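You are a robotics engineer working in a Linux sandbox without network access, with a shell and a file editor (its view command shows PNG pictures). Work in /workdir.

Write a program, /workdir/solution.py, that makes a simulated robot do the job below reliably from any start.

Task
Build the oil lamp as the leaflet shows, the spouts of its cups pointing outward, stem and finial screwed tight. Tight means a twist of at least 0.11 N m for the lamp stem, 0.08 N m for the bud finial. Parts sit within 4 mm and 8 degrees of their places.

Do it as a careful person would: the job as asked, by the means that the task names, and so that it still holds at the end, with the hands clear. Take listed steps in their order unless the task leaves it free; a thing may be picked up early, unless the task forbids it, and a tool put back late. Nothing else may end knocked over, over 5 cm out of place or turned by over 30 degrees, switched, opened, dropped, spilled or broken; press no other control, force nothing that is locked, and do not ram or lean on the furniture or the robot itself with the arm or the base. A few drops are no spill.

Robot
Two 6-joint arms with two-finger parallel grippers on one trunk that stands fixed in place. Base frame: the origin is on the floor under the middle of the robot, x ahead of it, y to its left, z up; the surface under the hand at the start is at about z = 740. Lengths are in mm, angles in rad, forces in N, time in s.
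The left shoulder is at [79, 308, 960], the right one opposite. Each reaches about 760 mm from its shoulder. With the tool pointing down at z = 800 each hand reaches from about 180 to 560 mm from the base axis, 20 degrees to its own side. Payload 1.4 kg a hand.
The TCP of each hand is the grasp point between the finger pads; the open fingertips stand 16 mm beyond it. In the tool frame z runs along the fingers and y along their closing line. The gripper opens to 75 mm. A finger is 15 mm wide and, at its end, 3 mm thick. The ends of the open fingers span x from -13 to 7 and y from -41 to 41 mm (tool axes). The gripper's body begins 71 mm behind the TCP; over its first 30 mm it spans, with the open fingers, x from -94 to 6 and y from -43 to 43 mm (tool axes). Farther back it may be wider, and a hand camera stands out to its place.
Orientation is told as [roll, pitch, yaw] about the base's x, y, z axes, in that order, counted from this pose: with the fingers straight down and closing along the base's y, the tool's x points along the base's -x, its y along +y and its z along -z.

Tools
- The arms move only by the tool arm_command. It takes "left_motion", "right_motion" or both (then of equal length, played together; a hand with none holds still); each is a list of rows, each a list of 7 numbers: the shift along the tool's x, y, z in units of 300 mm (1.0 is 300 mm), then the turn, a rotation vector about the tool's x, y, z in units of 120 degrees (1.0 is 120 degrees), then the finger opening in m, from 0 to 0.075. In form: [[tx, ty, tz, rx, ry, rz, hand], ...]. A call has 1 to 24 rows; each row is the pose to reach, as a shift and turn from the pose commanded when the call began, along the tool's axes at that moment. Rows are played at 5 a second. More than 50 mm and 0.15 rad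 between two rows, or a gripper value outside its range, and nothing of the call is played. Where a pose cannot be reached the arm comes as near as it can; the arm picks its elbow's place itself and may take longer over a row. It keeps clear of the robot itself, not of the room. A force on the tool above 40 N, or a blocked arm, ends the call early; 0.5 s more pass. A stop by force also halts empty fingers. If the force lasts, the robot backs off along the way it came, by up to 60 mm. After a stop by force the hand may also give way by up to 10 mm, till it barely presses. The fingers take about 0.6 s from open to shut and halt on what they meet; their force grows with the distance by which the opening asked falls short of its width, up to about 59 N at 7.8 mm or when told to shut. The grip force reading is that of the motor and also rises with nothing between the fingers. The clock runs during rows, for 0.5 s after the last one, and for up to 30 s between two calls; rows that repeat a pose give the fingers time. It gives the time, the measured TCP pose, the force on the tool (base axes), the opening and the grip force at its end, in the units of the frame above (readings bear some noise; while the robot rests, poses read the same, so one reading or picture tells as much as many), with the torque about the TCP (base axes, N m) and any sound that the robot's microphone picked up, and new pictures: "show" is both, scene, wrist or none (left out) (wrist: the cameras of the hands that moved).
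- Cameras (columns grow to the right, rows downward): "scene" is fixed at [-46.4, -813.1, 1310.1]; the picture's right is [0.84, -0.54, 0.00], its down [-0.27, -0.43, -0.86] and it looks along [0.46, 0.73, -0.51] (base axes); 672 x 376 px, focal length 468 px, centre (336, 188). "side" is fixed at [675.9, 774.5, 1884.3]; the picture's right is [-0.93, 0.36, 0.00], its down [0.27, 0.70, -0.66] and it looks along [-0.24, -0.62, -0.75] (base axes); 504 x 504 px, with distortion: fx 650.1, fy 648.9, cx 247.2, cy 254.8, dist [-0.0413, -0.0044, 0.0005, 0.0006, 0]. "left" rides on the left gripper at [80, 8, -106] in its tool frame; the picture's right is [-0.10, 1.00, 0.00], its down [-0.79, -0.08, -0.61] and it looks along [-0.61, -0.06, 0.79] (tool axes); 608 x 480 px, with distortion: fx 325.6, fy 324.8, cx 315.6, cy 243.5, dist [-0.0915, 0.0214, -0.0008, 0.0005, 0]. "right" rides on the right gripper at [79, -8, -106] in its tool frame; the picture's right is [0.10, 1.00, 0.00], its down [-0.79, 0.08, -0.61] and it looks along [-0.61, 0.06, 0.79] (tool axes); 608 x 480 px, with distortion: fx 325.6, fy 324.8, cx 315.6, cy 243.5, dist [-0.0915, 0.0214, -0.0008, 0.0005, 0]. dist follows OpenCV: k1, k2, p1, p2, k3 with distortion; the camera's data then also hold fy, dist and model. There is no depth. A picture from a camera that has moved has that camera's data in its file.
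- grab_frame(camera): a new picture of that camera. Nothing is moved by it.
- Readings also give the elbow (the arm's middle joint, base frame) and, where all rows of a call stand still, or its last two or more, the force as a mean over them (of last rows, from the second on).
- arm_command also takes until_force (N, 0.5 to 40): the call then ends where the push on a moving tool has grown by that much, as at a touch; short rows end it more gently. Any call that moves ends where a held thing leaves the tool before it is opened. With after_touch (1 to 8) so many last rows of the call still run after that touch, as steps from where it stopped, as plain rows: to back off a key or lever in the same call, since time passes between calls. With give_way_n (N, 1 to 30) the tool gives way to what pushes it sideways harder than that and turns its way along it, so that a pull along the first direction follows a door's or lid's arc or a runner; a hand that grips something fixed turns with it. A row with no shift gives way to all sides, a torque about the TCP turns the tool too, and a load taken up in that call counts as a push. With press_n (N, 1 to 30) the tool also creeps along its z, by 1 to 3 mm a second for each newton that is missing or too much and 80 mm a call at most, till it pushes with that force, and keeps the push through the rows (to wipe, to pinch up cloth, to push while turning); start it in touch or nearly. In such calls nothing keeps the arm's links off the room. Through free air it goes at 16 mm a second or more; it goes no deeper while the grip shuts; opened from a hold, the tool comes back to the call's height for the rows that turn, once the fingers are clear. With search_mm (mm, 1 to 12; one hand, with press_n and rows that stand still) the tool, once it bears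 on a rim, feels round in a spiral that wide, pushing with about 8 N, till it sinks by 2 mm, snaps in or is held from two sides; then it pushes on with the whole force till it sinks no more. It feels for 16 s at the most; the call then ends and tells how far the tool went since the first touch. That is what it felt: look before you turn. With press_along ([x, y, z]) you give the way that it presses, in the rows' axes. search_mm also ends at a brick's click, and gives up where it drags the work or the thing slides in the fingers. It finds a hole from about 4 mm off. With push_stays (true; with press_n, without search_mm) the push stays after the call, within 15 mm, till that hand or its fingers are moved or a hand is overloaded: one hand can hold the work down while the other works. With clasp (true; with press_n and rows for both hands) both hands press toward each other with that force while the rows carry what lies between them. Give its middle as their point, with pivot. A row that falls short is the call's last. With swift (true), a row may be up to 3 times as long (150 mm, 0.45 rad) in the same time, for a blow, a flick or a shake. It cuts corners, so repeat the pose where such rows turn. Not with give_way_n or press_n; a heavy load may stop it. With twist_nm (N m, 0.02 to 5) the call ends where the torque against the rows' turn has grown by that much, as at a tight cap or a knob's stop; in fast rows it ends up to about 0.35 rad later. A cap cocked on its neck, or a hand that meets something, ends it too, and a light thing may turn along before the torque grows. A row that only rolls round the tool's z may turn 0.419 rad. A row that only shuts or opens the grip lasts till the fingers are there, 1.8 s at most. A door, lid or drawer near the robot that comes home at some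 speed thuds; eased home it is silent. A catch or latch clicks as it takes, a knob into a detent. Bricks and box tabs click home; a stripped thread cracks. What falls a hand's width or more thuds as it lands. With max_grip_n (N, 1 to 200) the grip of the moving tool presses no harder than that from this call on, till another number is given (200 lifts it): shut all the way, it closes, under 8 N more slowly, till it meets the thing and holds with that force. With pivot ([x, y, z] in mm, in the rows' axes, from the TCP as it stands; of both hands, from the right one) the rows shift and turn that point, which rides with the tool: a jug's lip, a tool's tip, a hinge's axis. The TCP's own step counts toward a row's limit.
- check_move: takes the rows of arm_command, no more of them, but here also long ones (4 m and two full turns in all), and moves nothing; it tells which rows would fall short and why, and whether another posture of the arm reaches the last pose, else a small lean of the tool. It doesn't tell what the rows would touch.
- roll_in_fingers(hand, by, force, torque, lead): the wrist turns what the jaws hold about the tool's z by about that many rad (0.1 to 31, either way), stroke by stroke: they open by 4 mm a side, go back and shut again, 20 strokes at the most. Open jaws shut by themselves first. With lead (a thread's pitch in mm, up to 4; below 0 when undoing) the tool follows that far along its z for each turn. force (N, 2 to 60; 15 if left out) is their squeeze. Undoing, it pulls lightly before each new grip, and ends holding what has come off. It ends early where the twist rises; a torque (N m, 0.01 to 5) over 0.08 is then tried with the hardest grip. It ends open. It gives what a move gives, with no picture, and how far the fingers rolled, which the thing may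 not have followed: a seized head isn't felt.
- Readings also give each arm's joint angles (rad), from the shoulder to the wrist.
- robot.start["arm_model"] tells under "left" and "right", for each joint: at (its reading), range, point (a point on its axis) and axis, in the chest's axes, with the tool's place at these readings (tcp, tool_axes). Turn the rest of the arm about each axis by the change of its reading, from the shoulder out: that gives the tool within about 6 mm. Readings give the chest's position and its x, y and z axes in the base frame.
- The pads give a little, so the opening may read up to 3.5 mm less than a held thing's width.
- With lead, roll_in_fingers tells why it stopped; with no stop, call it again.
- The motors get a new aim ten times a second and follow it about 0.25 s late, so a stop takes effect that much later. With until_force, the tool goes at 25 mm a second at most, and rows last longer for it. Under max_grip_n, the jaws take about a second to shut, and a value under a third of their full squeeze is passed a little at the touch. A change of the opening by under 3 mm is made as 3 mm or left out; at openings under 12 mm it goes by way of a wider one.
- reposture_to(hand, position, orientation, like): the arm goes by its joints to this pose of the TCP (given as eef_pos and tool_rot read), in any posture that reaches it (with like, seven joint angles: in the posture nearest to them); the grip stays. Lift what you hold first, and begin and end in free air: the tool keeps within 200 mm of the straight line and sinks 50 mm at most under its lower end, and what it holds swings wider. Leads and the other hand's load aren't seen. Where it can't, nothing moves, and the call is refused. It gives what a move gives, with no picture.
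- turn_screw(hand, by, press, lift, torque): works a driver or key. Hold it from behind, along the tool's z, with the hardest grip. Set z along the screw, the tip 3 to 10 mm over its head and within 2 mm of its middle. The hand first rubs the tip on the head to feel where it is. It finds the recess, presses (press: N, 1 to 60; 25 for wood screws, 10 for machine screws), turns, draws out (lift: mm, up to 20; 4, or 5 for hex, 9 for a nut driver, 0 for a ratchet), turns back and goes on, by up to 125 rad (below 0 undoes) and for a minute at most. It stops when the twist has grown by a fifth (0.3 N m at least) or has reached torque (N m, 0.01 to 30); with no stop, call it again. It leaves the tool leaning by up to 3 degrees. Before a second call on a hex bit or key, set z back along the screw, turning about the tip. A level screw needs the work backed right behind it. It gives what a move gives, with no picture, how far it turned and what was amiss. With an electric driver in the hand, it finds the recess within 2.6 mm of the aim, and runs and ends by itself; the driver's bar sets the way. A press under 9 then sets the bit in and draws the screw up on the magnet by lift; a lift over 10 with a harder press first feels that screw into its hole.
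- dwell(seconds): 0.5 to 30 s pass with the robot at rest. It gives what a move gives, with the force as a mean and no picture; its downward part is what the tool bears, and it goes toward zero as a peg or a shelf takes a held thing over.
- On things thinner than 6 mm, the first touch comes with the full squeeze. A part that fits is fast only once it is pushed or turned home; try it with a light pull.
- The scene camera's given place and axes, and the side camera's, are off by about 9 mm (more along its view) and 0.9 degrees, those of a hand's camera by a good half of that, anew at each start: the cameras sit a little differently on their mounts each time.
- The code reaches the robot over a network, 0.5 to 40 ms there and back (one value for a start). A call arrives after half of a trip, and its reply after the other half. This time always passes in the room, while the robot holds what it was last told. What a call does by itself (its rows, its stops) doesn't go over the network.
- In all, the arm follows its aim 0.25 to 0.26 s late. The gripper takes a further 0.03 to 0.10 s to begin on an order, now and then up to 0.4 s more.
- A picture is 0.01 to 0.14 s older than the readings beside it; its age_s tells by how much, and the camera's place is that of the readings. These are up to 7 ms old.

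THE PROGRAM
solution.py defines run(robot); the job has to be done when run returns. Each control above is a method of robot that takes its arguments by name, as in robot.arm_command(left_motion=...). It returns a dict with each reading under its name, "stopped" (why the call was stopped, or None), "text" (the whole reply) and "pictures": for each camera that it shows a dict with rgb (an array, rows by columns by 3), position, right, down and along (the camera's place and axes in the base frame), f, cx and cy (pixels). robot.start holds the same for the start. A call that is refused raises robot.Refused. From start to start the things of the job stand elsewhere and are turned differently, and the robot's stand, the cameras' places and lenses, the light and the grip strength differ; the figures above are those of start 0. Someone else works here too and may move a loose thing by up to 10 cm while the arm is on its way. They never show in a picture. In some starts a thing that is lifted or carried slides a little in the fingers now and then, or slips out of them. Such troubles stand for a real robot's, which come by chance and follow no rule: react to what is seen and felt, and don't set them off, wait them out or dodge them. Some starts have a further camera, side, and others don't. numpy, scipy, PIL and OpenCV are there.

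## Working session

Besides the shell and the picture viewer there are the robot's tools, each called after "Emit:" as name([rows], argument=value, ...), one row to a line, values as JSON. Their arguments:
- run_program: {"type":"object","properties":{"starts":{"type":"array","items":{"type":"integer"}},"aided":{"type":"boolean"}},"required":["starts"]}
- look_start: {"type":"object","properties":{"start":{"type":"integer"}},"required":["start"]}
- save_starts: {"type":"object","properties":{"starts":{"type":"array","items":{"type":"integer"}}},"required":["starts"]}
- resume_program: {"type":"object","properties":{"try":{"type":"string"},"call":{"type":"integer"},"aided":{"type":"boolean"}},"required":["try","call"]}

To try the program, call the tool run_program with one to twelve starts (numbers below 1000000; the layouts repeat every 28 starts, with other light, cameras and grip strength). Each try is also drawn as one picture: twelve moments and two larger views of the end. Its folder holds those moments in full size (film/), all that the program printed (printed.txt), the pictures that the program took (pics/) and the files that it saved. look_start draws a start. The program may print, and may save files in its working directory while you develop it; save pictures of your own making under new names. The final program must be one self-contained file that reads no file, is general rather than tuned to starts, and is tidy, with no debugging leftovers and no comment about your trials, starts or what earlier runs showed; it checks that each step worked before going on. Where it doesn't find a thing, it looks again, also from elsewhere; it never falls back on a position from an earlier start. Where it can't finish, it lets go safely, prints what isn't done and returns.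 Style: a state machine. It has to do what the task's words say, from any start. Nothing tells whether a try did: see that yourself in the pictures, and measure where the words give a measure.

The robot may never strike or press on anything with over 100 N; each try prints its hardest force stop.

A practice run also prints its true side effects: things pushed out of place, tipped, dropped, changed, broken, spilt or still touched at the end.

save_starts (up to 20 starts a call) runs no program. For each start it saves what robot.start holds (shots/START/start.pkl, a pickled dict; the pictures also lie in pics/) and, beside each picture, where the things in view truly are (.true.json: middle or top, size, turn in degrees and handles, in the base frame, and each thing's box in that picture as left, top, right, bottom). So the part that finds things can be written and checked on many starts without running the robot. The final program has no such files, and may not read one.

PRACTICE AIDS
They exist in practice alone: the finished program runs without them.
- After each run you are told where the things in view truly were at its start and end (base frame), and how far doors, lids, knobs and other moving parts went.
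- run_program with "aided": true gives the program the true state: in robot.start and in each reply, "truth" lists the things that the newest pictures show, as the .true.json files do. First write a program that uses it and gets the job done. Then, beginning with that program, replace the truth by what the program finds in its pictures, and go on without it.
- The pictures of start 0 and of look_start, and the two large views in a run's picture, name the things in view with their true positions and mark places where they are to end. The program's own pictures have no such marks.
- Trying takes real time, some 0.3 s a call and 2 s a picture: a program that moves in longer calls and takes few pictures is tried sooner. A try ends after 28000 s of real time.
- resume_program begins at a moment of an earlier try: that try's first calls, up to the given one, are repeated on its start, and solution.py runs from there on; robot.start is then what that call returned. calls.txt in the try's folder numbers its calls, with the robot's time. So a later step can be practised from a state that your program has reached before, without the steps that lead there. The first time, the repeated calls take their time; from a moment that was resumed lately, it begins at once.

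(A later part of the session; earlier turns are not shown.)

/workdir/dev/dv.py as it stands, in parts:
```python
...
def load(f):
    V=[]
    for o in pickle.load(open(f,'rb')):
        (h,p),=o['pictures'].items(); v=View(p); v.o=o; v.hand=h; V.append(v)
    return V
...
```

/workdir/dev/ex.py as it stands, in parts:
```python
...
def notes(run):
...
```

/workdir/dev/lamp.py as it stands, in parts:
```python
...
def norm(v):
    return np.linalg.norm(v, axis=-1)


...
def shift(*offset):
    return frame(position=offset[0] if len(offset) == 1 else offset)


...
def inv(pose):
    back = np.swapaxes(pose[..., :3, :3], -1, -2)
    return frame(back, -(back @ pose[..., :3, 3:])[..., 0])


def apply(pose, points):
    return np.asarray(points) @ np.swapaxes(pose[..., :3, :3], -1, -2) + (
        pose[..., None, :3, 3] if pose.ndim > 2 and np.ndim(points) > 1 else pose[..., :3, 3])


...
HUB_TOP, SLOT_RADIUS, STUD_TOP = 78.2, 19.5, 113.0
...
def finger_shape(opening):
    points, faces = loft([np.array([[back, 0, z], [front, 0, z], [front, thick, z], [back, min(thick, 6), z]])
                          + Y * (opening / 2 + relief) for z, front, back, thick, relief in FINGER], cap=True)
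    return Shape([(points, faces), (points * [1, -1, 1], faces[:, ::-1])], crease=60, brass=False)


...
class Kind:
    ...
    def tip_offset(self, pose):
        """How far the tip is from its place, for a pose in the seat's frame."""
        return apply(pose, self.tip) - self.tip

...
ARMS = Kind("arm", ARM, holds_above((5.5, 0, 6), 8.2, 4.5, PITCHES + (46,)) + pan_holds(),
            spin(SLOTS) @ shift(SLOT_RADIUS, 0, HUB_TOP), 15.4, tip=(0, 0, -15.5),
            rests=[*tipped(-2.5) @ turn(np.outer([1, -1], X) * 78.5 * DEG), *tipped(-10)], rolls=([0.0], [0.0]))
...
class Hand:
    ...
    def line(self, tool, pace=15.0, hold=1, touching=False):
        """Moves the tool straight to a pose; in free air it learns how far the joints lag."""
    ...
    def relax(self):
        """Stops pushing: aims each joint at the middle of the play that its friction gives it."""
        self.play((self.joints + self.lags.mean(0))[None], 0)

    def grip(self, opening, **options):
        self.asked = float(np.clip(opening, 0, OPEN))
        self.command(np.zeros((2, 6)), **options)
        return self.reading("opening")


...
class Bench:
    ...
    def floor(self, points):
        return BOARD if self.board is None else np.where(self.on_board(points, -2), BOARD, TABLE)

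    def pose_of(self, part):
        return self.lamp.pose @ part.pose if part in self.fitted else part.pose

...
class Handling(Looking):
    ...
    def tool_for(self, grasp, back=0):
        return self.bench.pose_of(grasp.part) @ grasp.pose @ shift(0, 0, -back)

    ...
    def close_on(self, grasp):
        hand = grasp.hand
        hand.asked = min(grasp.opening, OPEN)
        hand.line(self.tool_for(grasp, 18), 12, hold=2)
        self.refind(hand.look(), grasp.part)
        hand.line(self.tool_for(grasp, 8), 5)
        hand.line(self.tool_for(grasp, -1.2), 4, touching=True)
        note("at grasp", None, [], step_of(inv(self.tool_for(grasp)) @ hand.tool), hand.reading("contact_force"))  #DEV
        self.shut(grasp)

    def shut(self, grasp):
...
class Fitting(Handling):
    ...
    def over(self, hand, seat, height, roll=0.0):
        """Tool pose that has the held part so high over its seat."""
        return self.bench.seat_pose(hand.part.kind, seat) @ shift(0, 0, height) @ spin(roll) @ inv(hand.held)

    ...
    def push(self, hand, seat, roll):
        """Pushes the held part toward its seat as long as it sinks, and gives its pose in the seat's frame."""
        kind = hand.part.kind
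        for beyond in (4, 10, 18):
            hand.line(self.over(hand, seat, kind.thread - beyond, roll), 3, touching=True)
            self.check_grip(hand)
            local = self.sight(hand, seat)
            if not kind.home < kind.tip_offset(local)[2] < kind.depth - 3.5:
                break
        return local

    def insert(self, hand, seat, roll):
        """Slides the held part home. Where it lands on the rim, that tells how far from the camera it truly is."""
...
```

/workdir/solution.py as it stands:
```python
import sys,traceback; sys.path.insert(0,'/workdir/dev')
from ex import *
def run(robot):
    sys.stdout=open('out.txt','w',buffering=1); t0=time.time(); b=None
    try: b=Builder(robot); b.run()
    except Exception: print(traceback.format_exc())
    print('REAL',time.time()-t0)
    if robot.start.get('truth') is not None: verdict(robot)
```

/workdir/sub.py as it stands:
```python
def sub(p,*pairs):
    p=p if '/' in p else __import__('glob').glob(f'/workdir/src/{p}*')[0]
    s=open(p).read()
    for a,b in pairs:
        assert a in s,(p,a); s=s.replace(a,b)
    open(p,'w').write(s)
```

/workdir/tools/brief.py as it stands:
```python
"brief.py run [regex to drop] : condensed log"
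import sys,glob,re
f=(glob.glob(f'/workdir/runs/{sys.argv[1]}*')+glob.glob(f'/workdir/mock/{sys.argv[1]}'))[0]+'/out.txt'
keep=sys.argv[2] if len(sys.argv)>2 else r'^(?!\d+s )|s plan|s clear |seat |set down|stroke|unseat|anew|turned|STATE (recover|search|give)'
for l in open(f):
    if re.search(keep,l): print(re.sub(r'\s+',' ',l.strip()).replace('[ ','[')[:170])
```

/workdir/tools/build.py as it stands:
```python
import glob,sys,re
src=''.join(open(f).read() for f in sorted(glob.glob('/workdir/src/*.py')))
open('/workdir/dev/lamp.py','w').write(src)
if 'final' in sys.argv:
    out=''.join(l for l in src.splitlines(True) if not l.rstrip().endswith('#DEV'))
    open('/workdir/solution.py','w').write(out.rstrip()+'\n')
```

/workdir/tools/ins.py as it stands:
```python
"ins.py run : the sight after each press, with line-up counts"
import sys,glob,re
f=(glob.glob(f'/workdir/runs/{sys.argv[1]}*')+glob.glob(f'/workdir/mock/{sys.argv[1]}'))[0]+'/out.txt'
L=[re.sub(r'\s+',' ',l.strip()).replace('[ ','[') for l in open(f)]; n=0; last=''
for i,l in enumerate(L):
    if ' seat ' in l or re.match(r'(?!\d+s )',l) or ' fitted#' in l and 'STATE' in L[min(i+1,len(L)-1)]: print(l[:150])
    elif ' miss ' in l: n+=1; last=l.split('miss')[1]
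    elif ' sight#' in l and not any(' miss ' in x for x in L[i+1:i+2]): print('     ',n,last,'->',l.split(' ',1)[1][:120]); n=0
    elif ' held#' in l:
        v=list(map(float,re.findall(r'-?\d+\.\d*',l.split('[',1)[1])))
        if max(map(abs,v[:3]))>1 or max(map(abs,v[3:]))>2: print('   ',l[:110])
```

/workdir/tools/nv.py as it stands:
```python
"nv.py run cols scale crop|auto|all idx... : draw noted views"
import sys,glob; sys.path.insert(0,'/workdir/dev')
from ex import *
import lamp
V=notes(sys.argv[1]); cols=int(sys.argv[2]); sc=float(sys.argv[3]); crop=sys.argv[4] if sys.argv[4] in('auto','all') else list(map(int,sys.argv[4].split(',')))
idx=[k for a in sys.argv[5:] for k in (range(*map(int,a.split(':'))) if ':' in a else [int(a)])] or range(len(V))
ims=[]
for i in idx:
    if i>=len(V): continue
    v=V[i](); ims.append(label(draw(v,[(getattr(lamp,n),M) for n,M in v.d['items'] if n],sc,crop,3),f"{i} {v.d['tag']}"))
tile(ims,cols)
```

View /workdir/tmp/a.png

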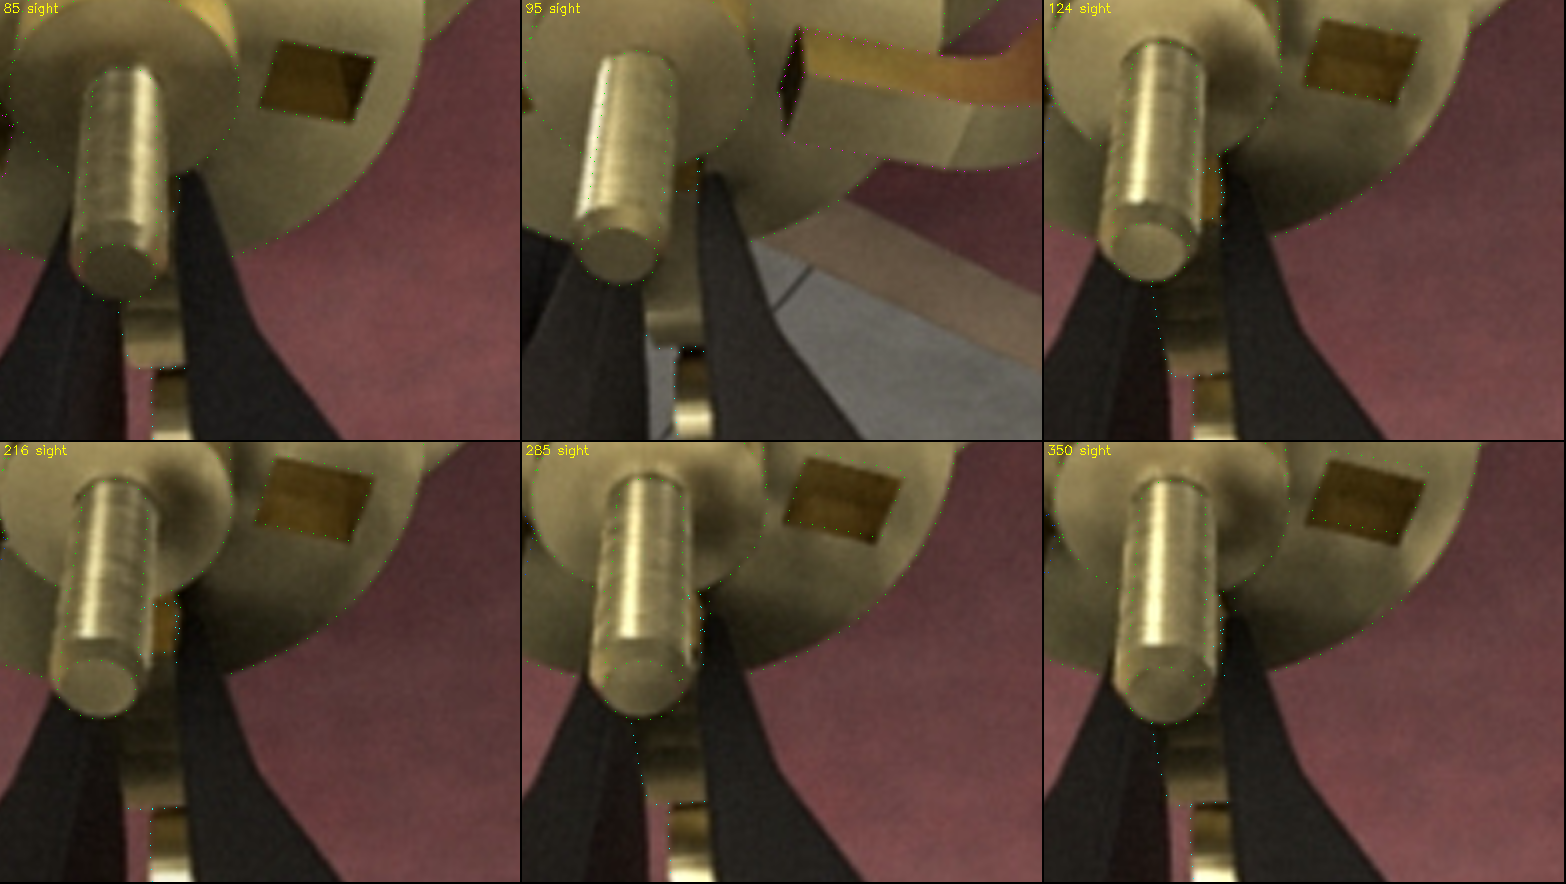

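```bash
cd /workdir; cat > tmp/t4.py <<'E'
import sys; sys.path.insert(0,'/workdir/dev')
from ex import *
import lamp
for run in sys.argv[1:]:
  V=notes(run); out=[]
  for i,f in enumerate(V):
    d=f.__defaults__[0]
    if d['tag'] in('refind','examine'):
        n,M=d['items'][0]; z=apply(M,getattr(lamp,n).points)[:,2].min()
        if n=='ARM' and z>760: z=M[2,3]-36
        out.append(f"{i}{d['tag'][0]} {n} {z-749:.1f}")
  print(run,' | '.join(out))
E
python tmp/t4.py 036_start29 036_start33 036_start55 036_start47
```

```text
036_start29 55e FINIAL -0.2 | 57r FINIAL 0.1 | 60e FINIAL 0.5 | 64e ARM 1.6 | 65r ARM 2.1 | 78e ARM 0.9 | 79r ARM 1.0 | 88e ARM 1.4 | 89r ARM 1.6 | 98e ARM 1.0 | 99r ARM 1.0 | 111e ARM -3.4 | 112r ARM -3.5 | 201e ARM -2.2 | 202e ARM -3.2 | 203r ARM -3.6 | 269e ARM -2.7 | 270e ARM -4.0 | 271r ARM -3.1 | 435e ARM -2.4 | 436e ARM -3.4 | 437r ARM -3.5 | 607e ARM -2.6 | 608e ARM -3.4 | 609r ARM -3.6 | 674e ARM -2.6
036_start33 43e ARM 1.9 | 44r ARM 1.4 | 57e ARM 1.0 | 58r ARM 1.7 | 69e ARM 1.4 | 70r ARM 1.5 | 90e ARM 2.8 | 91r ARM 2.9 | 108e ARM 1.9 | 109r ARM 2.2 | 112e ARM -1.8 | 113e ARM -2.6 | 114r ARM -2.1 | 134e COLLAR -2.0 | 135r COLLAR -2.1 | 147e STEM -0.6 | 149r STEM -0.7 | 152e STEM 0.2 | 154e STEM -0.1 | 156r STEM -0.6 | 159e STEM 3.9 | 160e STEM 0.6 | 162r STEM 0.1 | 187e CUP 0.7 | 188r CUP 0.6 | 203e CUP 2.1 | 204r CUP 1.9 | 223e CUP -7.3 | 225r CUP -7.0 | 240e CUP 0.9 | 242r CUP 0.0 | 255e CUP 0.7 | 257r CUP 0.7 | 274e DISH -0.2 | 276r DISH -0.4 | 285e FINIAL -9.7 | 287r FINIAL -9.6 | 296e FINIAL -8.5 | 308e FINIAL -8.3 | 310r FINIAL -8.7 | 322e FINIAL -9.5 | 324r FINIAL -9.6
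036_start55 38e FINIAL 0.1 | 40r FINIAL 0.4 | 43e FINIAL -1.2 | 45e CUP 1.3 | 46r CUP 0.6 | 49e CUP -0.3 | 50e STEM -0.1 | 51r STEM 0.1 | 54e STEM -1.5 | 55e ARM 1.3 | 56r ARM 10.7 | 66e ARM 1.6 | 67r ARM 10.5 | 80e ARM 1.7 | 81r ARM 10.7 | 98e ARM 10.5 | 99r ARM 9.8 | 108e ARM 9.0 | 109r ARM 8.4 | 126e ARM -2.1 | 127r ARM -3.5 | 141e COLLAR -1.3 | 142r COLLAR -1.5 | 151e STEM -0.7 | 153r STEM -0.8 | 156e STEM 1.7 | 157e STEM 0.7 | 159r STEM -0.3 | 184e CUP 0.9 | 185r CUP -0.7 | 198e CUP -14.5 | 205e CUP -11.2 | 207r CUP -11.5 | 222e CUP -2.4 | 223r CUP -2.2 | 243e CUP 2.7 | 244r CUP 3.1 | 259e CUP -0.6 | 261r CUP -0.6 | 288e DISH -2.6 | 290r DISH -2.6 | 305e FINIAL -1.6 | 307r FINIAL -1.1
036_start47 88e CUP -0.1 | 89r CUP -0.4 | 92e CUP 3.3 | 93e STEM -8.0 | 95r STEM -8.2 | 98e STEM 0.3 | 102e ARM 1.6 | 103r ARM 2.0 | 115e ARM 10.3 | 116r ARM 10.2 | 128e ARM 8.9 | 187e ARM 7.7 | 188r ARM 9.5 | 197e ARM 8.6 | 279e ARM 9.2 | 280r ARM 9.4 | 283e ARM 0.6 | 354e ARM -0.1 | 355r ARM -0.6
```

```bash
cd /workdir; python - <<'E'
from sub import sub
sub('60',
("""        hand.line(self.tool_for(grasp, 8), 5)
        hand.line(self.tool_for(grasp, -1.2), 4, touching=True)
""","""        hand.line(self.tool_for(grasp, 8), 5)
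        points = apply(self.bench.pose_of(grasp.part), grasp.part.kind.shape.points)
        sunk = np.clip((self.bench.floor(points) - points[:, 2]).max(), 0, 3.5) * (grasp.part.kind is ARMS)
        hand.line(self.tool_for(grasp, sunk - 1.2), 4, touching=True)
"""))
sub('70',
("""            if not kind.home < kind.tip_offset(local)[2] < kind.depth - 3.5:
                break
        return local
""","""            short = kind.tip_offset(local)[2]
            regripped = 1.5 < short < kind.depth - 6 and self.grip_higher(hand, seat)
            if not regripped and not kind.home < short < kind.depth - 3.5:
                break
        return local

    def grip_higher(self, hand, seat):
        \"\"\"Shifts the grip on an arm that is in its slot, if the fingertips would meet the hub before it is home.\"\"\"
        tips = apply(inv(self.bench.lamp.pose) @ self.over(hand, seat, 0), finger_shape(hand.width).points)
        dip = (HUB_TOP - tips[norm(tips[:, :2]) < 31, 2]).max(initial=0)
        if dip > 0.5:
            pose = hand.tool @ hand.held
            hand.relax()
            hand.grip(hand.width + 8)
            hand.line(shift(0, 0, dip + 2.5) @ hand.tool, 3, touching=True)
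            hand.grip(0)
            hand.held = inv(hand.tool) @ pose
        return dip > 0.5
"""))
E
python tools/build.py; python tools/brief.py 036_start33 '^(?!\d+s )|s plan|s clear |seat |set down|stroke|unseat|anew|turned|STATE (recover|search|give)|resisted|screwed|spout'
```

```text
19s stroke base right 3.33 0.00 1.00
20s turned 0.00 [-117.92 60. 0. ] -0.91 [-105.25 49.01 1.25]
20s plan arm [556.38 179.49 779.87] left True 0.00 0.97 0.00 0.25 0.00
20s seat arm left 0 0.40 0.00 20.67
21s plan arm [551.32 139.65 778.98] left True 0.00 1.28 0.00 0.25 0.00
21s seat arm left 4 0.94 0.00 20.62
23s plan arm [551.56 56.18 778.54] right True 72.00 2.61 0.00 0.26 0.00
23s stroke arm right 3.63 3.80 1.00
24s turned 78.00 [1.27 5.58 -0. ] 66.58 [11.69 13.53 2.6 ]
24s plan arm [552.52 222.66 778.91] left True 0.00 1.45 0.00 0.25 0.00
24s seat arm left 3 0.34 0.00 19.93
28s plan arm [551.56 56.18 778.54] left True 90.00 3.06 0.08 0.25 0.00
28s stroke arm right 3.65 3.40 1.00
29s turned 96.00 [-12.74 -5.19 -0. ] 85.35 [-14.77 -2.9 -0.19]
30s plan arm [551.56 56.18 778.54] left True 0.00 1.69 0.08 0.44 0.00
30s seat arm left 2 0.64 0.00 19.43
33s plan arm [552.29 97.68 778.2 ] left True 54.00 2.88 0.08 2.50 0.00
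33s stroke arm right 3.54 3.53 1.00
34s turned 60.00 [1.99 -2.7 -0. ] 48.62 [3.11 1.95 0.26]
35s plan arm [552.29 97.68 778.2 ] left True 0.00 1.89 0.08 1.14 0.00
35s seat arm left 1 inf 0.00 18.90
36s set down arm left [578.83 108.73 765.3 ] 10.00 1.18 1.14 15
36s plan arm [611.78 89.17 765.5 ] left True 0.00 1.14 0.00 1.14 0.00
36s seat arm left 1 1.06 0.00 19.46
41s plan collar [436.52 187.92 754.25] left True 0.00 0.52 0.00 0.00 0.00
41s seat collar left 0 0.10 -15.00 14.98
44s plan stem [460.43 -246.09 760.17] right False 0.00 3.09 0.00 0.09 0.00
46s anew#148 finial 0.36 [447.92 -237.86 762.5 ] 71.35
48s set down stem right [428.06 -403.81 762.58] 92.70 2.28 2.21 68
49s anew#153 finial 0.37 [425.77 -372.19 759.9 ] 77.05
51s plan stem [424.14 -357.7 760.8 ] right False 0.00 2.18 0.00 0.09 0.00
53s anew#155 stem 0.47 [425.55 -354.41 760.38] 92.82
55s set down stem right [378.4 -328.45 749. ] 0.00 0.14 0.09 68
56s plan stem [379.91 -332.66 797.91] right True 0.00 0.09 0.00 0.09 0.00
57s anew#161 stem 0.48 [377.99 -330.68 794.49] 0.96
57s seat stem right 0 0.38 -30.00 0.83
59s stroke stem right 3.01 0.65 1.00
60s screwed 3.45 [-1.19 1.2 1.08][0.9 0.9 -0.24] [0.02, -0.04, 0.09] [4.8, 3.1, 1.0]
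61s screwed 2.54 [0.34 0.46 0.13][-0.14 -0.12 -0.1 ] [0.5, -0.3, 0.04] [2.3, 0.6, 0.5]
62s screwed 2.07 [-0.41 -0.48 -0.14][0.05 0.08 -0. ] [0.29, -0.21, 0.01] [3.2, 3.1, 2.0]
63s screwed 1.43 [-0.31 0.31 0.1 ][-0.01 0.02 -0.05] [-0.06, 0.18, 0.06] [4.5, 3.2, 2.4]
64s screwed 0.81 [0.09 -0.27 0.05][-0.02 -0. 0.06] [0.15, -0.03, 0.07] [4.3, 3.0, 3.0]
65s screwed 0.29 [-0.1 0.08 -0.02][-0.01 0.03 -0.04] [0.46, -0.28, 0.07] [4.0, 1.9, 1.4]
65s resisted stopped in row 5 (right hand): the torque grew by the amount asked; the commanded pose is now the measured one [-0.12, -0.01, -0.27]
67s screwed -0.14 [0.15 -0.07 -0.03][-0.05 0.01 0.04] [0.1, 0.01, 0.38] [5.5, 3.0, 0.6]
68s plan cup [554.4 -221.72 763.17] right True 0.00 0.11 0.00 0.00 0.00
68s seat cup right 4 0.24 0.00 2.72
70s spout [0. -28.86 -28.35 -27.85]
70s plan cup [532.32 -448.99 763.22] right True 0.00 0.18 0.00 0.00 0.00
71s seat cup right 0 0.04 0.00 11.81
72s spout [0. -20.27 -13.34 -19.63]
73s plan cup [458.22 -505.75 754.67] right True 0.00 0.18 0.00 0.00 0.00
75s anew#224 cup 0.54 [460.06 -503.77 755.21] 0.51
75s seat cup right 1 0.25 0.00 11.41
76s spout [0. -36.38 -25.46 -31.44]
76s plan cup [552.47 -308.07 763.25] right True 0.00 0.92 0.00 0.49 0.00
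79s anew#241 cup 0.55 [551.75 -304.4 763.39] 1.01
79s seat cup right 3 0.13 0.00 19.37
81s spout [0. -25.01 -28.87 -25.55]
81s plan cup [654.26 -272.39 762.27] right True 0.00 1.71 0.00 0.47 0.00
83s anew#256 cup 0.39 [669.55 -260.03 771.05] 127.84
83s seat cup right 2 0.50 0.00 29.63
86s spout [0. -16.37 -25.35 -20.81]
86s plan dish [657.55 -97.35 762. ] right True 0.00 2.33 0.02 0.37 0.00
87s anew#275 dish 0.48 [659.2 -101.28 760.89] 0.88
87s seat dish right 0 0.00 0.00 36.58
91s plan finial [381.31 -495.35 751.45] right False 0.00 3.06 0.05 0.46 0.00
91s anew#286 finial 0.44 [375.85 -496.57 751.42] 84.51
pick: the fingers missed the finial
92s STATE recover
95s spout [0. -28.13 -31.82 -15.82]
95s spout [0. -38.54 -37.6 -35.54]
95s spout [0. -44.26 -37.51 -46.26]
95s spout [0. 1.66 -10. -3.29]
95s spout [0. -10.81 -10.2 -12.24]
97s plan finial [377.27 -494.27 752.05] right False 0.00 3.48 0.09 0.46 0.05
98s anew#297 finial 0.33 [359.51 -523.07 750.06] 95.84
pick: the finial is not where it was
98s STATE recover
101s spout [0. -23.68 -28.11 -9.42]
101s spout [0. -45.57 -52.09 -56.44]
101s spout [0. -53.24 -57.9 -51.49]
101s spout [0. -4.11 -8.87 -1.88]
101s spout [0. -20.14 -6.01 -23.11]
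101s STATE search
104s plan finial [360.53 -519.82 751.65] right False 0.00 3.46 0.00 0.46 0.00
104s anew#309 finial 0.45 [361.25 -522.58 751.66] 89.94
106s set down finial right [377.69 -439.71 760. ] 90.00 3.10 1.50 85
lay_down: stopped in row 8 (right hand): the held thing left the tool; the commanded pose is now the measured one
107s STATE recover
the finial has fallen
110s spout [0. -37.09 -35.46 -18.07]
110s spout [0. -38.71 -46.18 -45.52]
110s spout [0. -51.44 -52.13 -48.29]
110s spout [0. -4.23 -11.09 -6.62]
110s spout [0. -19.4 -18.49 -23.07]
110s STATE search
111s plan finial [355.17 -495.09 761.08] right True 0.00 0.44 0.00 0.44 0.00
111s anew#323 finial 0.50 [355.98 -495.29 760.81] 0.83
111s seat finial right 0 0.03 75.00 16.11
113s stroke finial right 4.54 16.38 0.80
114s screwed 5.71 [-0.99 3.26 -1.16][0.95 0.08 -0.18] [0.03, 0.2, 0.11] [-2.6, -3.2, 0.8]
114s screwed 5.47 [-0.49 1.01 0.18][0.05 0.09 -0.05] [-0.02, 0.01, 0.11] [-4.1, -5.6, -0.5]
115s screwed 5.28 [0.5 -0.39 -0.31][0.02 0. -0.01] [-0.28, 0.43, 0.07] [-5.2, -3.0, 0.2]
116s screwed 4.99 [-0.26 0.3 0.11][0.02 0.02 0.03] [-0.26, 0.45, 0.09] [-3.0, -4.1, 0.5]
116s screwed 4.35 [-0.11 -0.38 -0.11][-0.01 -0.03 0.03] [-0.11, 0.16, 0.06] [-5.2, -3.5, 0.2]
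117s screwed 3.74 [0.43 -0.63 0.1 ][-0.06 -0.06 0.03] [0.04, 0.04, 0.07] [-4.7, -4.9, 0.1]
117s screwed 3.63 [0.08 0.1 0.13][-0.02 -0.08 -0.08] [0.05, 0.0, 0.06] [-3.5, -3.7, 0.5]
118s screwed 3.15 [-0.25 0.69 -0.43][0. 0.01 -0.02] [0.04, 0.22, 0.09] [-4.4, -4.5, 0.5]
119s screwed 2.73 [0.22 -0.11 -0.04][-0.03 -0.06 -0.03] [0.02, 0.04, 0.03] [-4.0, -4.8, -0.1]
119s screwed 2.38 [-0.4 -0.32 0.43][-0. 0.03 0.03] [-0.03, -0.01, 0.08] [-5.7, -5.7, -0.2]
120s screwed 2.01 [-0.07 0.42 -0.26][-0.01 -0.06 -0.08] [-0.2, 0.34, 0.09] [-3.0, -4.1, -0.4]
121s screwed 1.70 [0.27 -0.72 0.03][-0.05 -0.05 0.07] [-0.01, -0.03, 0.06] [-5.9, -4.4, 0.1]
121s screwed 1.32 [0.19 0.04 0.1 ][0. -0. -0.05] [-0.21, 0.26, 0.09] [-4.1, -3.8, -0.1]
122s screwed 0.60 [-0.06 0.1 -0.37][-0. -0.04 -0. ] [0.1, 0.07, 0.08] [-4.6, -4.7, -0.4]
122s screwed 0.39 [-0.18 0.04 0.57][-0.03 -0.01 -0.06] [-0.28, 0.44, 0.05] [-2.9, -3.4, -0.2]
123s screwed -0.02 [0.04 0.32 -0.44][0.02 -0.06 -0.03] [-0.02, 0.08, 0.09] [-1.5, -2.1, 1.3]
123s resisted stopped in row 18 (right hand): the torque grew by the amount asked; the commanded pose is now the measured one [-0.03, 0.05, -0.23]
125s screwed -0.08 [0.75 -0.64 0.25][-0.2 0.09 0.01] [0.09, 0.05, 0.39] [-5.0, -4.0, -0.8]
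128s spout [0. -9.67 -19.06 -0.96]
128s spout [0. -35.64 -20.92 -36.03]
128s spout [0. -33.21 -45.03 -40.25]
128s spout [0. -12.4 -9.51 -3.39]
128s spout [0. -12.86 0.03 -10.85]
The lamp is built.
REAL 942.1692926883698
```

```bash
cd /workdir; python tools/brief.py 036_start55 '^(?!\d+s )|s plan|s clear |set down|unseat|anew|turned|STATE (recover|search|give)|resisted'; python tools/ins.py 036_start33 | grep -v fitted | cut -c1-130 | head -70
```

```text
22s clear finial [415.1 -39.59 759.46] 0.00 inf 3.50
23s anew#39 finial 0.40 [417.35 -38.08 761.3 ] 92.64
25s set down finial left [283.2 368.94 760. ] 90.00 1.73 1.50 66
26s anew#44 finial 0.49 [283.49 384.21 759.37] 88.58
28s clear cup [498.56 84.94 762.78] 0.00 2.23 2.00
29s set down cup left [295.19 233.68 749. ] 0.00 0.19 0.01 42
31s clear stem [233.7 40.93 759.52] 0.26 inf 4.53
33s set down stem left [493.24 365.36 762.58] 92.70 2.30 2.10 56
34s plan arm [400.69 260.41 779.11] left True 0.00 0.32 0.00 0.18 0.00
35s plan arm [399.98 302.07 779.05] left True 0.00 0.33 0.00 0.18 0.00
37s plan arm [402.19 218.3 778.48] left True 0.00 0.53 0.00 0.18 0.00
39s plan arm [400.68 344.07 777.57] left True 0.00 1.60 0.00 0.24 0.00
41s plan arm [400.31 386.31 777.01] left True 0.00 2.52 0.00 0.48 0.00
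mount: stopped in row 5 (left hand): the held thing left the tool; the commanded pose is now the measured one
41s STATE recover
the arm has fallen
43s STATE search
44s plan arm [428.5 387.33 765.16] left True -72.00 1.64 0.00 0.50 0.00
46s turned -78.00 [-0.57 1.62 -0. ] -65.45 [-6.73 7.45 2.18]
46s plan arm [428.5 387.33 765.16] left True 0.00 0.59 0.00 0.59 0.00
48s plan collar [235.58 288.19 759.15] left True 0.00 0.06 0.00 0.00 0.00
52s plan stem [490.52 322.42 759.07] left False 0.00 2.69 0.00 0.00 0.00
53s anew#152 stem 0.50 [489.45 324.95 759.92] 92.98
55s set down stem left [483.22 370.55 749. ] 0.00 0.02 0.00 61
55s plan stem [481.32 376.36 795.63] left True 0.00 0.00 0.00 0.00 0.00
57s anew#158 stem 0.54 [482.44 375.24 794.43] 0.62
64s resisted stopped in row 5 (left hand): the torque grew by the amount asked; the commanded pose is now the measured one [-0.03, 0.06, -0.53]
67s plan cup [291.18 229.82 762.35] left True 0.00 0.03 0.00 0.00 0.00
69s plan cup [382.17 -342.77 749.28] right True 0.00 0.14 0.00 0.00 0.00
pick: the cup is not where it was
69s STATE recover
72s STATE search
73s plan cup [343.02 -406.38 751.8 ] right True 0.00 0.02 0.00 0.00 0.00
75s anew#206 cup 0.46 [344.06 -406.53 751.47] 1.74
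77s plan cup [236.53 -228.1 759.69] right True 0.00 0.44 0.00 0.00 0.00
79s plan cup [243.18 -40.23 761.8 ] left True 0.00 0.67 0.01 0.00 0.00
87s plan cup [327.08 -68.29 763.8 ] right True -90.00 2.27 0.01 0.08 0.00
89s turned -96.00 [5.59 -7.84 -0. ] -89.58 [4.79 -6.72 1.09]
90s plan cup [327.08 -68.29 763.8 ] right True 0.00 1.30 0.01 0.00 0.00
92s anew#260 cup 0.50 [326.83 -65.19 762.05] 0.37
96s plan dish [435.27 -203.09 762.61] right True 0.00 0.57 0.00 0.20 0.00
97s anew#289 dish 0.52 [429.04 -203.23 758.71] 0.79
99s plan finial [283.53 386.04 759.29] left True 0.00 1.53 0.01 0.42 0.00
100s anew#306 finial 0.53 [282.8 385.25 758.77] 89.97
114s resisted stopped in row 13 (left hand): the torque grew by the amount asked; the commanded pose is now the measured one [0.03, -0.03, -0.13]
The lamp is built.
REAL 894.4572820663452
20s seat arm left 0 0.40 0.00 20.67
      2  [-0.05 -0.34] -0.23 12.81 -> sight#50 0.63 0.56 [1.23 -0.82 17.15][-1.42 -0.59 -0.06] [3.4, -3.3, 5.6]
      3  [0.22 0.09] -0.02 10.54 -> sight#54 0.64 0.63 [-0.7 -0.05 0.01][0.15 -0.57 -0.43] [5.3, -5.3, 1.8]
    21s held#59 0.52 0.52 130 [-1.26 -0. -0.24][-0.86 0.23 -0.04]
21s seat arm left 4 0.94 0.00 20.62
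      2  [-0.07 -0.13] 0.18 18.88 -> sight#64 0.62 0.62 [-2.04 -0.15 1.21][-0.28 0.42 0.03] [5.4, -3.9, 1.9]
    24s held#71 0.53 0.53 124 [-2.8 -0.26 4.03][-1.1 -0.42 0.36]
24s seat arm left 3 0.34 0.00 19.93
      5  [-0.09 0.01] 0.15 10.17 -> sight#79 0.61 0.59 [-1.17 -0.66 14.69][-0.01 -0.02 -0.26] [4.4, -4.2, 4.7]
      5  [0.13 0.39] 0.08 7.40 -> sight#85 0.58 0.58 [1.01 0.26 -0.77][-0.35 0.01 -0.12] [5.8, -4.4, 1.7]
30s seat arm left 2 0.64 0.00 19.43
      4  [0.1 -0.19] 0.04 2.57 -> sight#99 0.55 0.60 [0.14 0.28 16.63][0.56 -0.65 -0.17] [4.0, -4.3, 4.6]
      3  [0.08 0.32] 0.21 6.26 -> sight#103 0.52 0.64 [-0.6 -0.33 -0.19][0. -0.37 0.03] [5.7, -6.0, 1.0]
    35s held#110 0.56 0.56 116 [-2.64 -0.16 3.34][-1.29 -0.5 0.12]
35s seat arm left 1 inf 0.00 18.90
36s seat arm left 1 1.06 0.00 19.46
      4  [0.28 -0.11] 0.32 5.26 -> sight#122 0.53 0.62 [-0.18 -0.01 14.03][0.46 -0.51 -0.1 ] [5.8, -3.6, 5.4]
      5  [-3.22 3.09] -0.09 11.64 -> sight#128 0.53 0.53 [-1.31 -0.29 15.03][0.5 -0.46 -0.68] [5.4, -2.7, 5.4]
      2  [0.21 -0.04] -0.10 7.96 -> sight#131 0.50 0.57 [-0.27 1.09 1.47][0.04 -0.45 -0.55] [5.3, -5.2, 1.5]
    41s held#136 0.61 0.61 192 [-2.58 -0.15 0.15][0.06 0.1 0.33]
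41s seat collar left 0 0.10 -15.00 14.98
      2  [-0.12 -0.05] 0.00 5.12 -> sight#141 0.57 0.56 [0.63 -1.35 24.74][1.09 0.93 -15.31] [3.0, -2.8, 7.3]
      2  [-0.44 0.16] 0.00 5.75 -> sight#144 0.57 0.56 [0.23 -0.54 0.14][-0.67 -0.33 -15.12] [4.9, -4.7, 1.4]
    57s held#163 0.53 0.53 200 [-0.42 -0.05 1.18][-0.38 -0.02 -0.11]
57s seat stem right 0 0.38 -30.00 0.83
      3  [-0.24 -0.29] 0.00 2.86 -> sight#169 0.55 0.52 [0.04 0.09 3.3 ][-0.12 -0.23 -29.51] [5.7, 5.7, 2.0]
    68s held#189 0.60 0.61 219 [-1.57 -0.17 0.08][-0.36 0.16 -0.14]
68s seat cup right 4 0.24 0.00 2.72
      3  [-0. 0.05] 0.22 6.80 -> sight#200 0.58 0.57 [-0.62 0.14 1.19][-0.09 -0.72 -0.58] [3.2, 5.3, 2.0]
71s seat cup right 0 0.04 0.00 11.81
      2  [-0.24 -0.27] 0.31 10.77 -> sight#214 0.56 0.45 [-0.86 -0.48 9.93][-0.24 -0.78 -0.13] [0.6, 1.2, 12.3]
      2  [-0.27 0.14] 0.27 7.94 -> sight#220 0.55 0.43 [0.14 0.11 0.3 ][-0.06 -0.05 -0.26] [0.9, 1.2, 5.5]
75s seat cup right 1 0.25 0.00 11.41
      3  [0.42 0.07] 0.26 6.96 -> sight#237 0.56 0.52 [2.08 -0.34 -1.56][-0.15 0.98 0.11] [2.4, 1.5, 6.4]
    79s held#243 0.67 0.67 222 [-1.39 -0.05 0.39][-0.59 0.28 0.57]
79s seat cup right 3 0.13 0.00 19.37
    80s held#244 0.48 0.49 223 [1.74 0.02 -0.6 ][0.65 0.14 0.4 ]
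      2  [-0.06 0.35] 0.36 11.85 -> sight#252 0.51 0.44 [-0.33 -0.01 0.66][-0.09 -0. -0.25] [5.3, 5.8, 2.0]
83s seat cup right 2 0.50 0.00 29.63
      4  [-0.04 -0.17] 0.11 3.89 -> sight#271 0.46 0.53 [-0.32 -0.03 0.72][-0.22 -0.74 0.08] [5.4, 4.2, 2.8]
87s seat dish right 0 0.00 0.00 36.58
      2  [0.27 0.09] 0.00 13.01 -> sight#282 0.52 0.34 [0.38 0.51 -0.74][0.48 -1.2 -0.03] [2.9, 2.3, 1.7]
pick: the fingers missed the finial
pick: the finial is not where it was
lay_down: stopped in row 8 (right hand): the held thing left the tool; the commanded pose is now the measured one
the finial has fallen
111s seat finial right 0 0.03 75.00 16.11
      4  [0.05 0.28] 0.00 6.52 -> sight#332 0.56 0.62 [-0.77 -0.09 5.88][-0.1 -0.03 74.85] [5.4, 3.8, 1.8]
The lamp is built.
REAL 942.1692926883698
```

```bash
cd /workdir; python - <<'E'
import json,glob
for s in (5,):
    seen={}
    for f in glob.glob(f'shots/{s}/pics/*.true.json'):
        d=json.load(open(f))
        for t in (d if isinstance(d,list) else d.get('things',d)):
            print(t) if not seen else None
            seen[(t['name'],tuple(t.get('middle') or t.get('top')))]=t.get('turn')
    for k in seen: print(k,seen[k])
E
grep "part#\|gone" runs/036_start33/out.txt | cut -c1-120
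```

```text
{'name': 'lamp arm', 'centre': [554.0, 234.0, 780.0], 'size': [88.0, 22.0, 39.0], 'yaw': 0.0, 'tilt': 2, 'foot_top_z': [758.0, 801.0], 'box': [218, 151, 251, 164]}
12s part#20 collar 0.69 [436.52 187.92 754.25] 0.28 178.82 1559.99
13s part#22 cup 0.69 [ 552.47 -308.07  763.25] 1.13 123.51 1582.42
13s part#23 cup 0.65 [ 554.4  -221.72  763.17] 0.37 131.28 1340.48
14s part#24 cup 0.54 [ 654.26 -272.39  762.27] 0.50 47.24 1229.08
14s part#27 dish 0.59 [657.55 -97.35 762.  ] 0.13 179.24 4470.41
15s part#29 finial 0.44 [ 381.31 -495.35  751.45] 83.35 47.01 651.52
16s part#31 cup 0.87 [ 458.22 -505.75  754.67] 0.62 173.72 1438.74
16s part#32 cup 0.70 [ 532.32 -448.99  763.22] 0.68 -168.24 1470.68
17s part#34 stem 0.57 [ 460.43 -246.09  760.17] 93.29 151.71 1252.65
102s part#306 finial 0.45 [ 360.53 -519.82  751.65] 89.95 52.22 664.59
111s part#320 finial 0.58 [ 355.17 -495.09  761.08] 0.83 179.37 589.25Traceback (most recent call last):
  File "<stdin>", line 8, in <module>
TypeError: 'NoneType' object is not iterable
```

```bash
cd /workdir; cat > tools/layout.py <<'E'
"layout.py start : true places at the start of a layout"
import json,glob,sys
for s in sys.argv[1:]:
    seen={}
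    for f in glob.glob(f'/workdir/shots/{int(s)%28}/pics/*.true.json'):
        d=json.load(open(f))
        for t in (d if isinstance(d,list) else d.get('things',d)):
            if 'centre' in t: seen[(t['name'],tuple(map(int,t['centre'])))]=t.get('yaw')
    print(s,'; '.join(f"{k[0].split()[-1]} {k[1]} {v}" for k,v in sorted(seen.items())))
E
python tools/layout.py 33 55 47 29; python tools/nv.py 036_start33 3 0.7 0,0,608,345 21 25 28 30 33 35
```

```text
33 paperweight (520, 525, 748) 100.0; finial (386, -483, 753) -29.0; arm (554, 66, 780) 0.0; arm (554, 108, 780) 0.0; arm (554, 150, 780) 0.0; arm (554, 192, 780) 0.0; arm (554, 234, 780) 0.0; stem (464, -236, 760) 47.0; collar (435, 197, 757) 163.0; cup (468, -495, 753) 175.0; cup (542, -437, 762) -168.0; cup (557, -295, 762) 124.0; cup (559, -208, 762) 131.0; cup (658, -259, 762) 45.0; case (430, 525, 749) 90.0; dish (661, -88, 761) -168.0
55 finial (416, -38, 760) -150.0; arm (404, 216, 780) 0.0; arm (404, 258, 780) 0.0; arm (404, 300, 780) 0.0; arm (404, 342, 780) 0.0; arm (404, 384, 780) 0.0; stem (236, 43, 761) 129.0; collar (239, 289, 757) 126.0; cup (240, -226, 762) -63.0; cup (246, -39, 762) -84.0; cup (328, -64, 762) 114.0; cup (386, -342, 753) 20.0; cup (501, 88, 762) 64.0; base (375, 50, 805) -90.0; board (365, 50, 762) -90.0; dish (434, -201, 761) -169.0
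47 finial (232, -692, 758) -121.0; arm (580, -274, 780) -45.0; arm (610, -245, 780) -45.0; arm (639, -215, 780) -45.0; arm (669, -185, 780) -45.0; arm (699, -156, 780) -45.0; stem (555, -499, 754) -15.0; collar (571, -65, 757) 12.0; cup (94, -529, 762) -154.0; cup (171, -662, 754) -59.0; cup (223, -408, 762) -139.0; cup (277, -309, 762) -53.0; cup (487, -475, 762) -136.0; base (442, -371, 805) -135.0; board (435, -364, 762) -135.0; dish (287, -618, 761) -145.0
29 finial (364, 85, 760) 111.0; arm (504, 216, 780) 0.0; arm (504, 258, 780) 0.0; arm (504, 300, 780) 0.0; arm (504, 342, 780) 0.0; arm (504, 384, 780) 0.0; stem (706, 324, 752) 33.0; collar (589, 149, 757) -25.0; cup (379, -140, 762) 116.0; cup (387, -345, 753) -177.0; cup (435, -62, 762) -88.0; cup (449, -242, 762) -124.0; cup (590, -65, 762) 84.0; base (475, 50, 805) -90.0; board (465, 50, 762) -90.0; dish (607, -264, 761) 177.0
```

View /workdir/tmp/a.png

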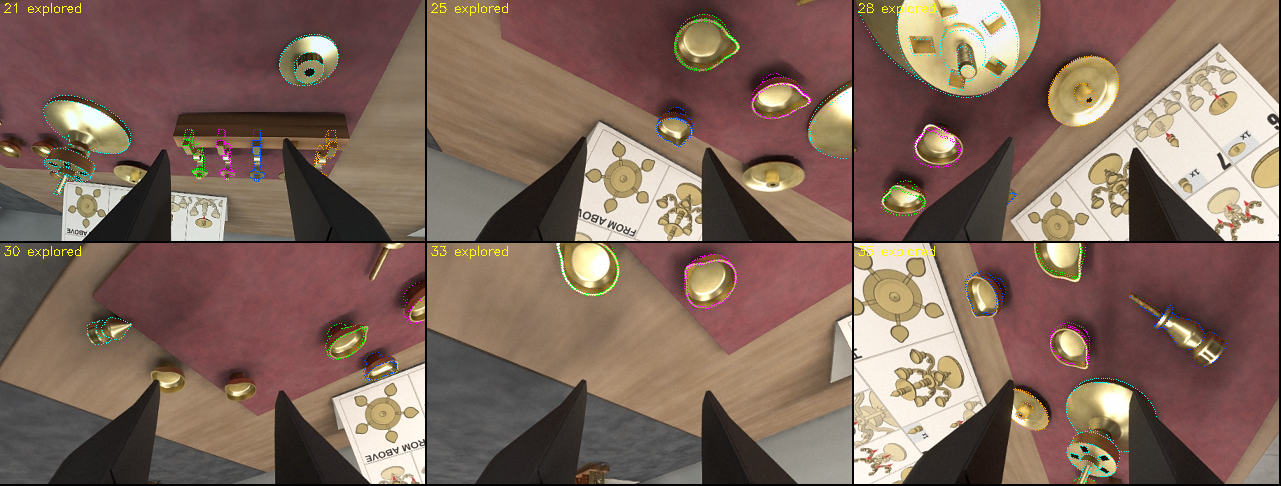

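```bash
cd /workdir; for r in 29 33 55; do grep "rack#" runs/036_start$r/out.txt | head -7 | cut -c1-100; echo; done; python tools/nv.py 036_start33 3 3 auto 285 287 296 308 322 324; grep -n "finial" runs/036_start33/out.txt | cut -c1-150
```

```text
13s rack#17 0.00 [0. 0. 0.][0. 0. 0.]
13s rack#18 0.00 [0. 0. 0.][0. 0. 0.]
18s rack#27 0.61 [ 3.73 4.45 -0.2 ][-0.56 -0.9 -0.16]
18s rack#28 0.57 [3.9 4.63 0.61][-0.26 -0.79 -0.33]
18s rack#29 0.47 [4.22 4.46 2.09][ 0.23 -0.8 -0.04]
18s rack#30 0.00 [0. 0. 0.][0. 0. 0.]
18s rack#31 0.00 [0. 0. 0.][0. 0. 0.]

11s rack#15 0.65 [ 0.4  1.5 -0.21][-0.29 -0.24 0.04]
11s rack#16 0.63 [ 0.5  1.02 -0.52][-0.6 -0.21 0.07]
11s rack#17 0.64 [-1.16 0.91 0.1 ][-0.52 -0.35 0.16]
11s rack#18 0.11 [-1.1  0.39 -0.73][-0.02 -0.52 0.63]
11s rack#19 0.59 [-1.26 -0.35 -0.12][ 0.3 -0.57 0.45]
14s rack#26 0.00 [0. 0. 0.][0. 0. 0.]
19s rack#39 0.62 [ 4.12 -2.17 1.36][ 0.71 -0.09 0.02]

13s rack#15 0.59 [-0.01 -0.18 -0.25][-0.61 -0.21 1.21]
13s rack#16 0.52 [-1.67 -0.05 0.55][-0.57 0.13 1.16]
13s rack#17 0.54 [-2.53 -0.44 0.47][-0.89 0.14 1.27]
13s rack#18 0.59 [-1.96 -0.6 -1.17][ 0.65 -0.1  1.31]
13s rack#19 0.52 [-2.49 -0.3 -1.91][ 0.26 -0.34 1.27]
44s rack#117 0.00 [-0.59 0.98 -0.44][-0.  -0.12 -0.85]
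44s rack#118 0.01 [0.82 1.09 0.09][-0.22 -0.27 -1.54]

39:15s part#29 finial 0.44 [ 381.31 -495.35  751.45] 83.35 47.01 651.52
430:46s anew#148 finial 0.36 [ 447.92 -237.86  762.5 ] 71.35
440:49s anew#153 finial 0.37 [ 425.77 -372.19  759.9 ] 77.05
741:91s plan finial [ 381.31 -495.35  751.45] right False 0.00 3.06 0.05 0.46 0.00
743:91s examine#285 finial 0.45 [-1.71 6.6 -0.62][ 4.82 1.82 -0.51]
744:91s anew#286 finial 0.44 [ 375.85 -496.57  751.42] 84.51
745:91s refind#287 finial 0.43 90 [-0.01 -0.32 0.38][ 0.85 0.53 -0.11]
748:pick: the fingers missed the finial
765:97s plan finial [ 377.27 -494.27  752.05] right False 0.00 3.48 0.09 0.46 0.05
767:97s examine#296 finial 0.10 [-1.71 1.79 -5.8 ][-0.83 1.2  0.11]
768:98s anew#297 finial 0.33 [ 359.51 -523.07  750.06] 95.84
769:pick: the finial is not where it was
786:102s part#306 finial 0.45 [ 360.53 -519.82  751.65] 89.95 52.22 664.59
790:104s plan finial [ 360.53 -519.82  751.65] right False 0.00 3.46 0.00 0.46 0.00
792:104s examine#308 finial 0.44 [-0.08 -1.95 -2.01][ 0.11 -0.06 -0.14]
793:104s anew#309 finial 0.45 [ 361.25 -522.58  751.66] 89.94
794:104s refind#310 finial 0.45 116 [ 0.44 -0.83 2.39][-0.34 0.16 -0.01]
799:106s set down finial right [ 377.69 -439.71  760.  ] 90.00 3.10 1.50 85
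802:the finial has fallen
818:111s part#320 finial 0.58 [ 355.17 -495.09  761.08] 0.83 179.37 589.25
822:111s plan finial [ 355.17 -495.09  761.08] right True 0.00 0.44 0.00 0.44 0.00
824:111s examine#322 finial 0.50 [-0.44 -0.  0.09][ 0.27 -0.49 0.92]
825:111s anew#323 finial 0.50 [ 355.98 -495.29  760.81] 0.83
826:111s refind#324 finial 0.59 119 [ 1.13 2.14 -0.09][0.18 0.37 0.04]
831:111s seat finial right 0 0.03 75.00 16.11
850:113s fitted#334 finial 0 0.57 99 [0.18 0.15 6.11][-0.18 -0.75 0.06]
853:113s stroke finial right 4.54 16.38 0.80
858:114s fitted#337 finial 0 0.57 130 [-0.65 -0.59 5.71][-0.15 -0.19 -0.05]
862:114s fitted#339 finial 0 0.56 131 [-0.7 -0.6  5.47][-0.14 -0.28 0.26]
866:115s fitted#341 finial 0 0.56 126 [-0.6 -0.68 5.28][-0.09 -0.42 0.05]
870:116s fitted#343 finial 0 0.55 131 [-0.68 -0.68 4.99][-0.05 -0.29 0.27]
874:116s fitted#345 finial 0 0.54 129 [-0.66 -0.5  4.35][-0.02 -0.22 0.34]
878:117s fitted#347 finial 0 0.55 130 [-0.63 -0.46 3.74][0.01 0.08 0.22]
882:117s fitted#349 finial 0 0.57 130 [-0.48 -0.64 3.63][-0.  -0.08 0.04]
886:118s fitted#351 finial 0 0.57 129 [-0.55 -0.5  3.15][0.12 0.25 0.06]
890:119s fitted#353 finial 0 0.56 129 [-0.45 -0.6  2.73][-0.02 0.15 0. ]
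894:119s fitted#355 finial 0 0.57 131 [-0.54 -0.54 2.38][ 0.16 0.39 -0.01]
898:120s fitted#357 finial 0 0.54 132 [-0.44 -0.56 2.01][ 0.21 0.32 -0.04]
902:121s fitted#359 finial 0 0.55 129 [-0.4 -0.57 1.7 ][0.41 0.64 0.11]
906:121s fitted#361 finial 0 0.57 130 [-0.29 -0.56 1.32][0.34 0.25 0.1 ]
910:122s fitted#363 finial 0 0.54 129 [-0.53 -0.27 0.6 ][0.32 0.82 0.05]
914:122s fitted#365 finial 0 0.57 129 [-0.29 -0.46 0.39][ 0.39 0.58 -0.01]
918:123s fitted#367 finial 0 0.54 127 [-0.3 -0.43 -0.02][ 0.38 0.82 -0.15]
923:125s fitted#369 finial 0 0.56 131 [ 0.01 -0.47 -0.08][0.51 0.54 0.02]
```

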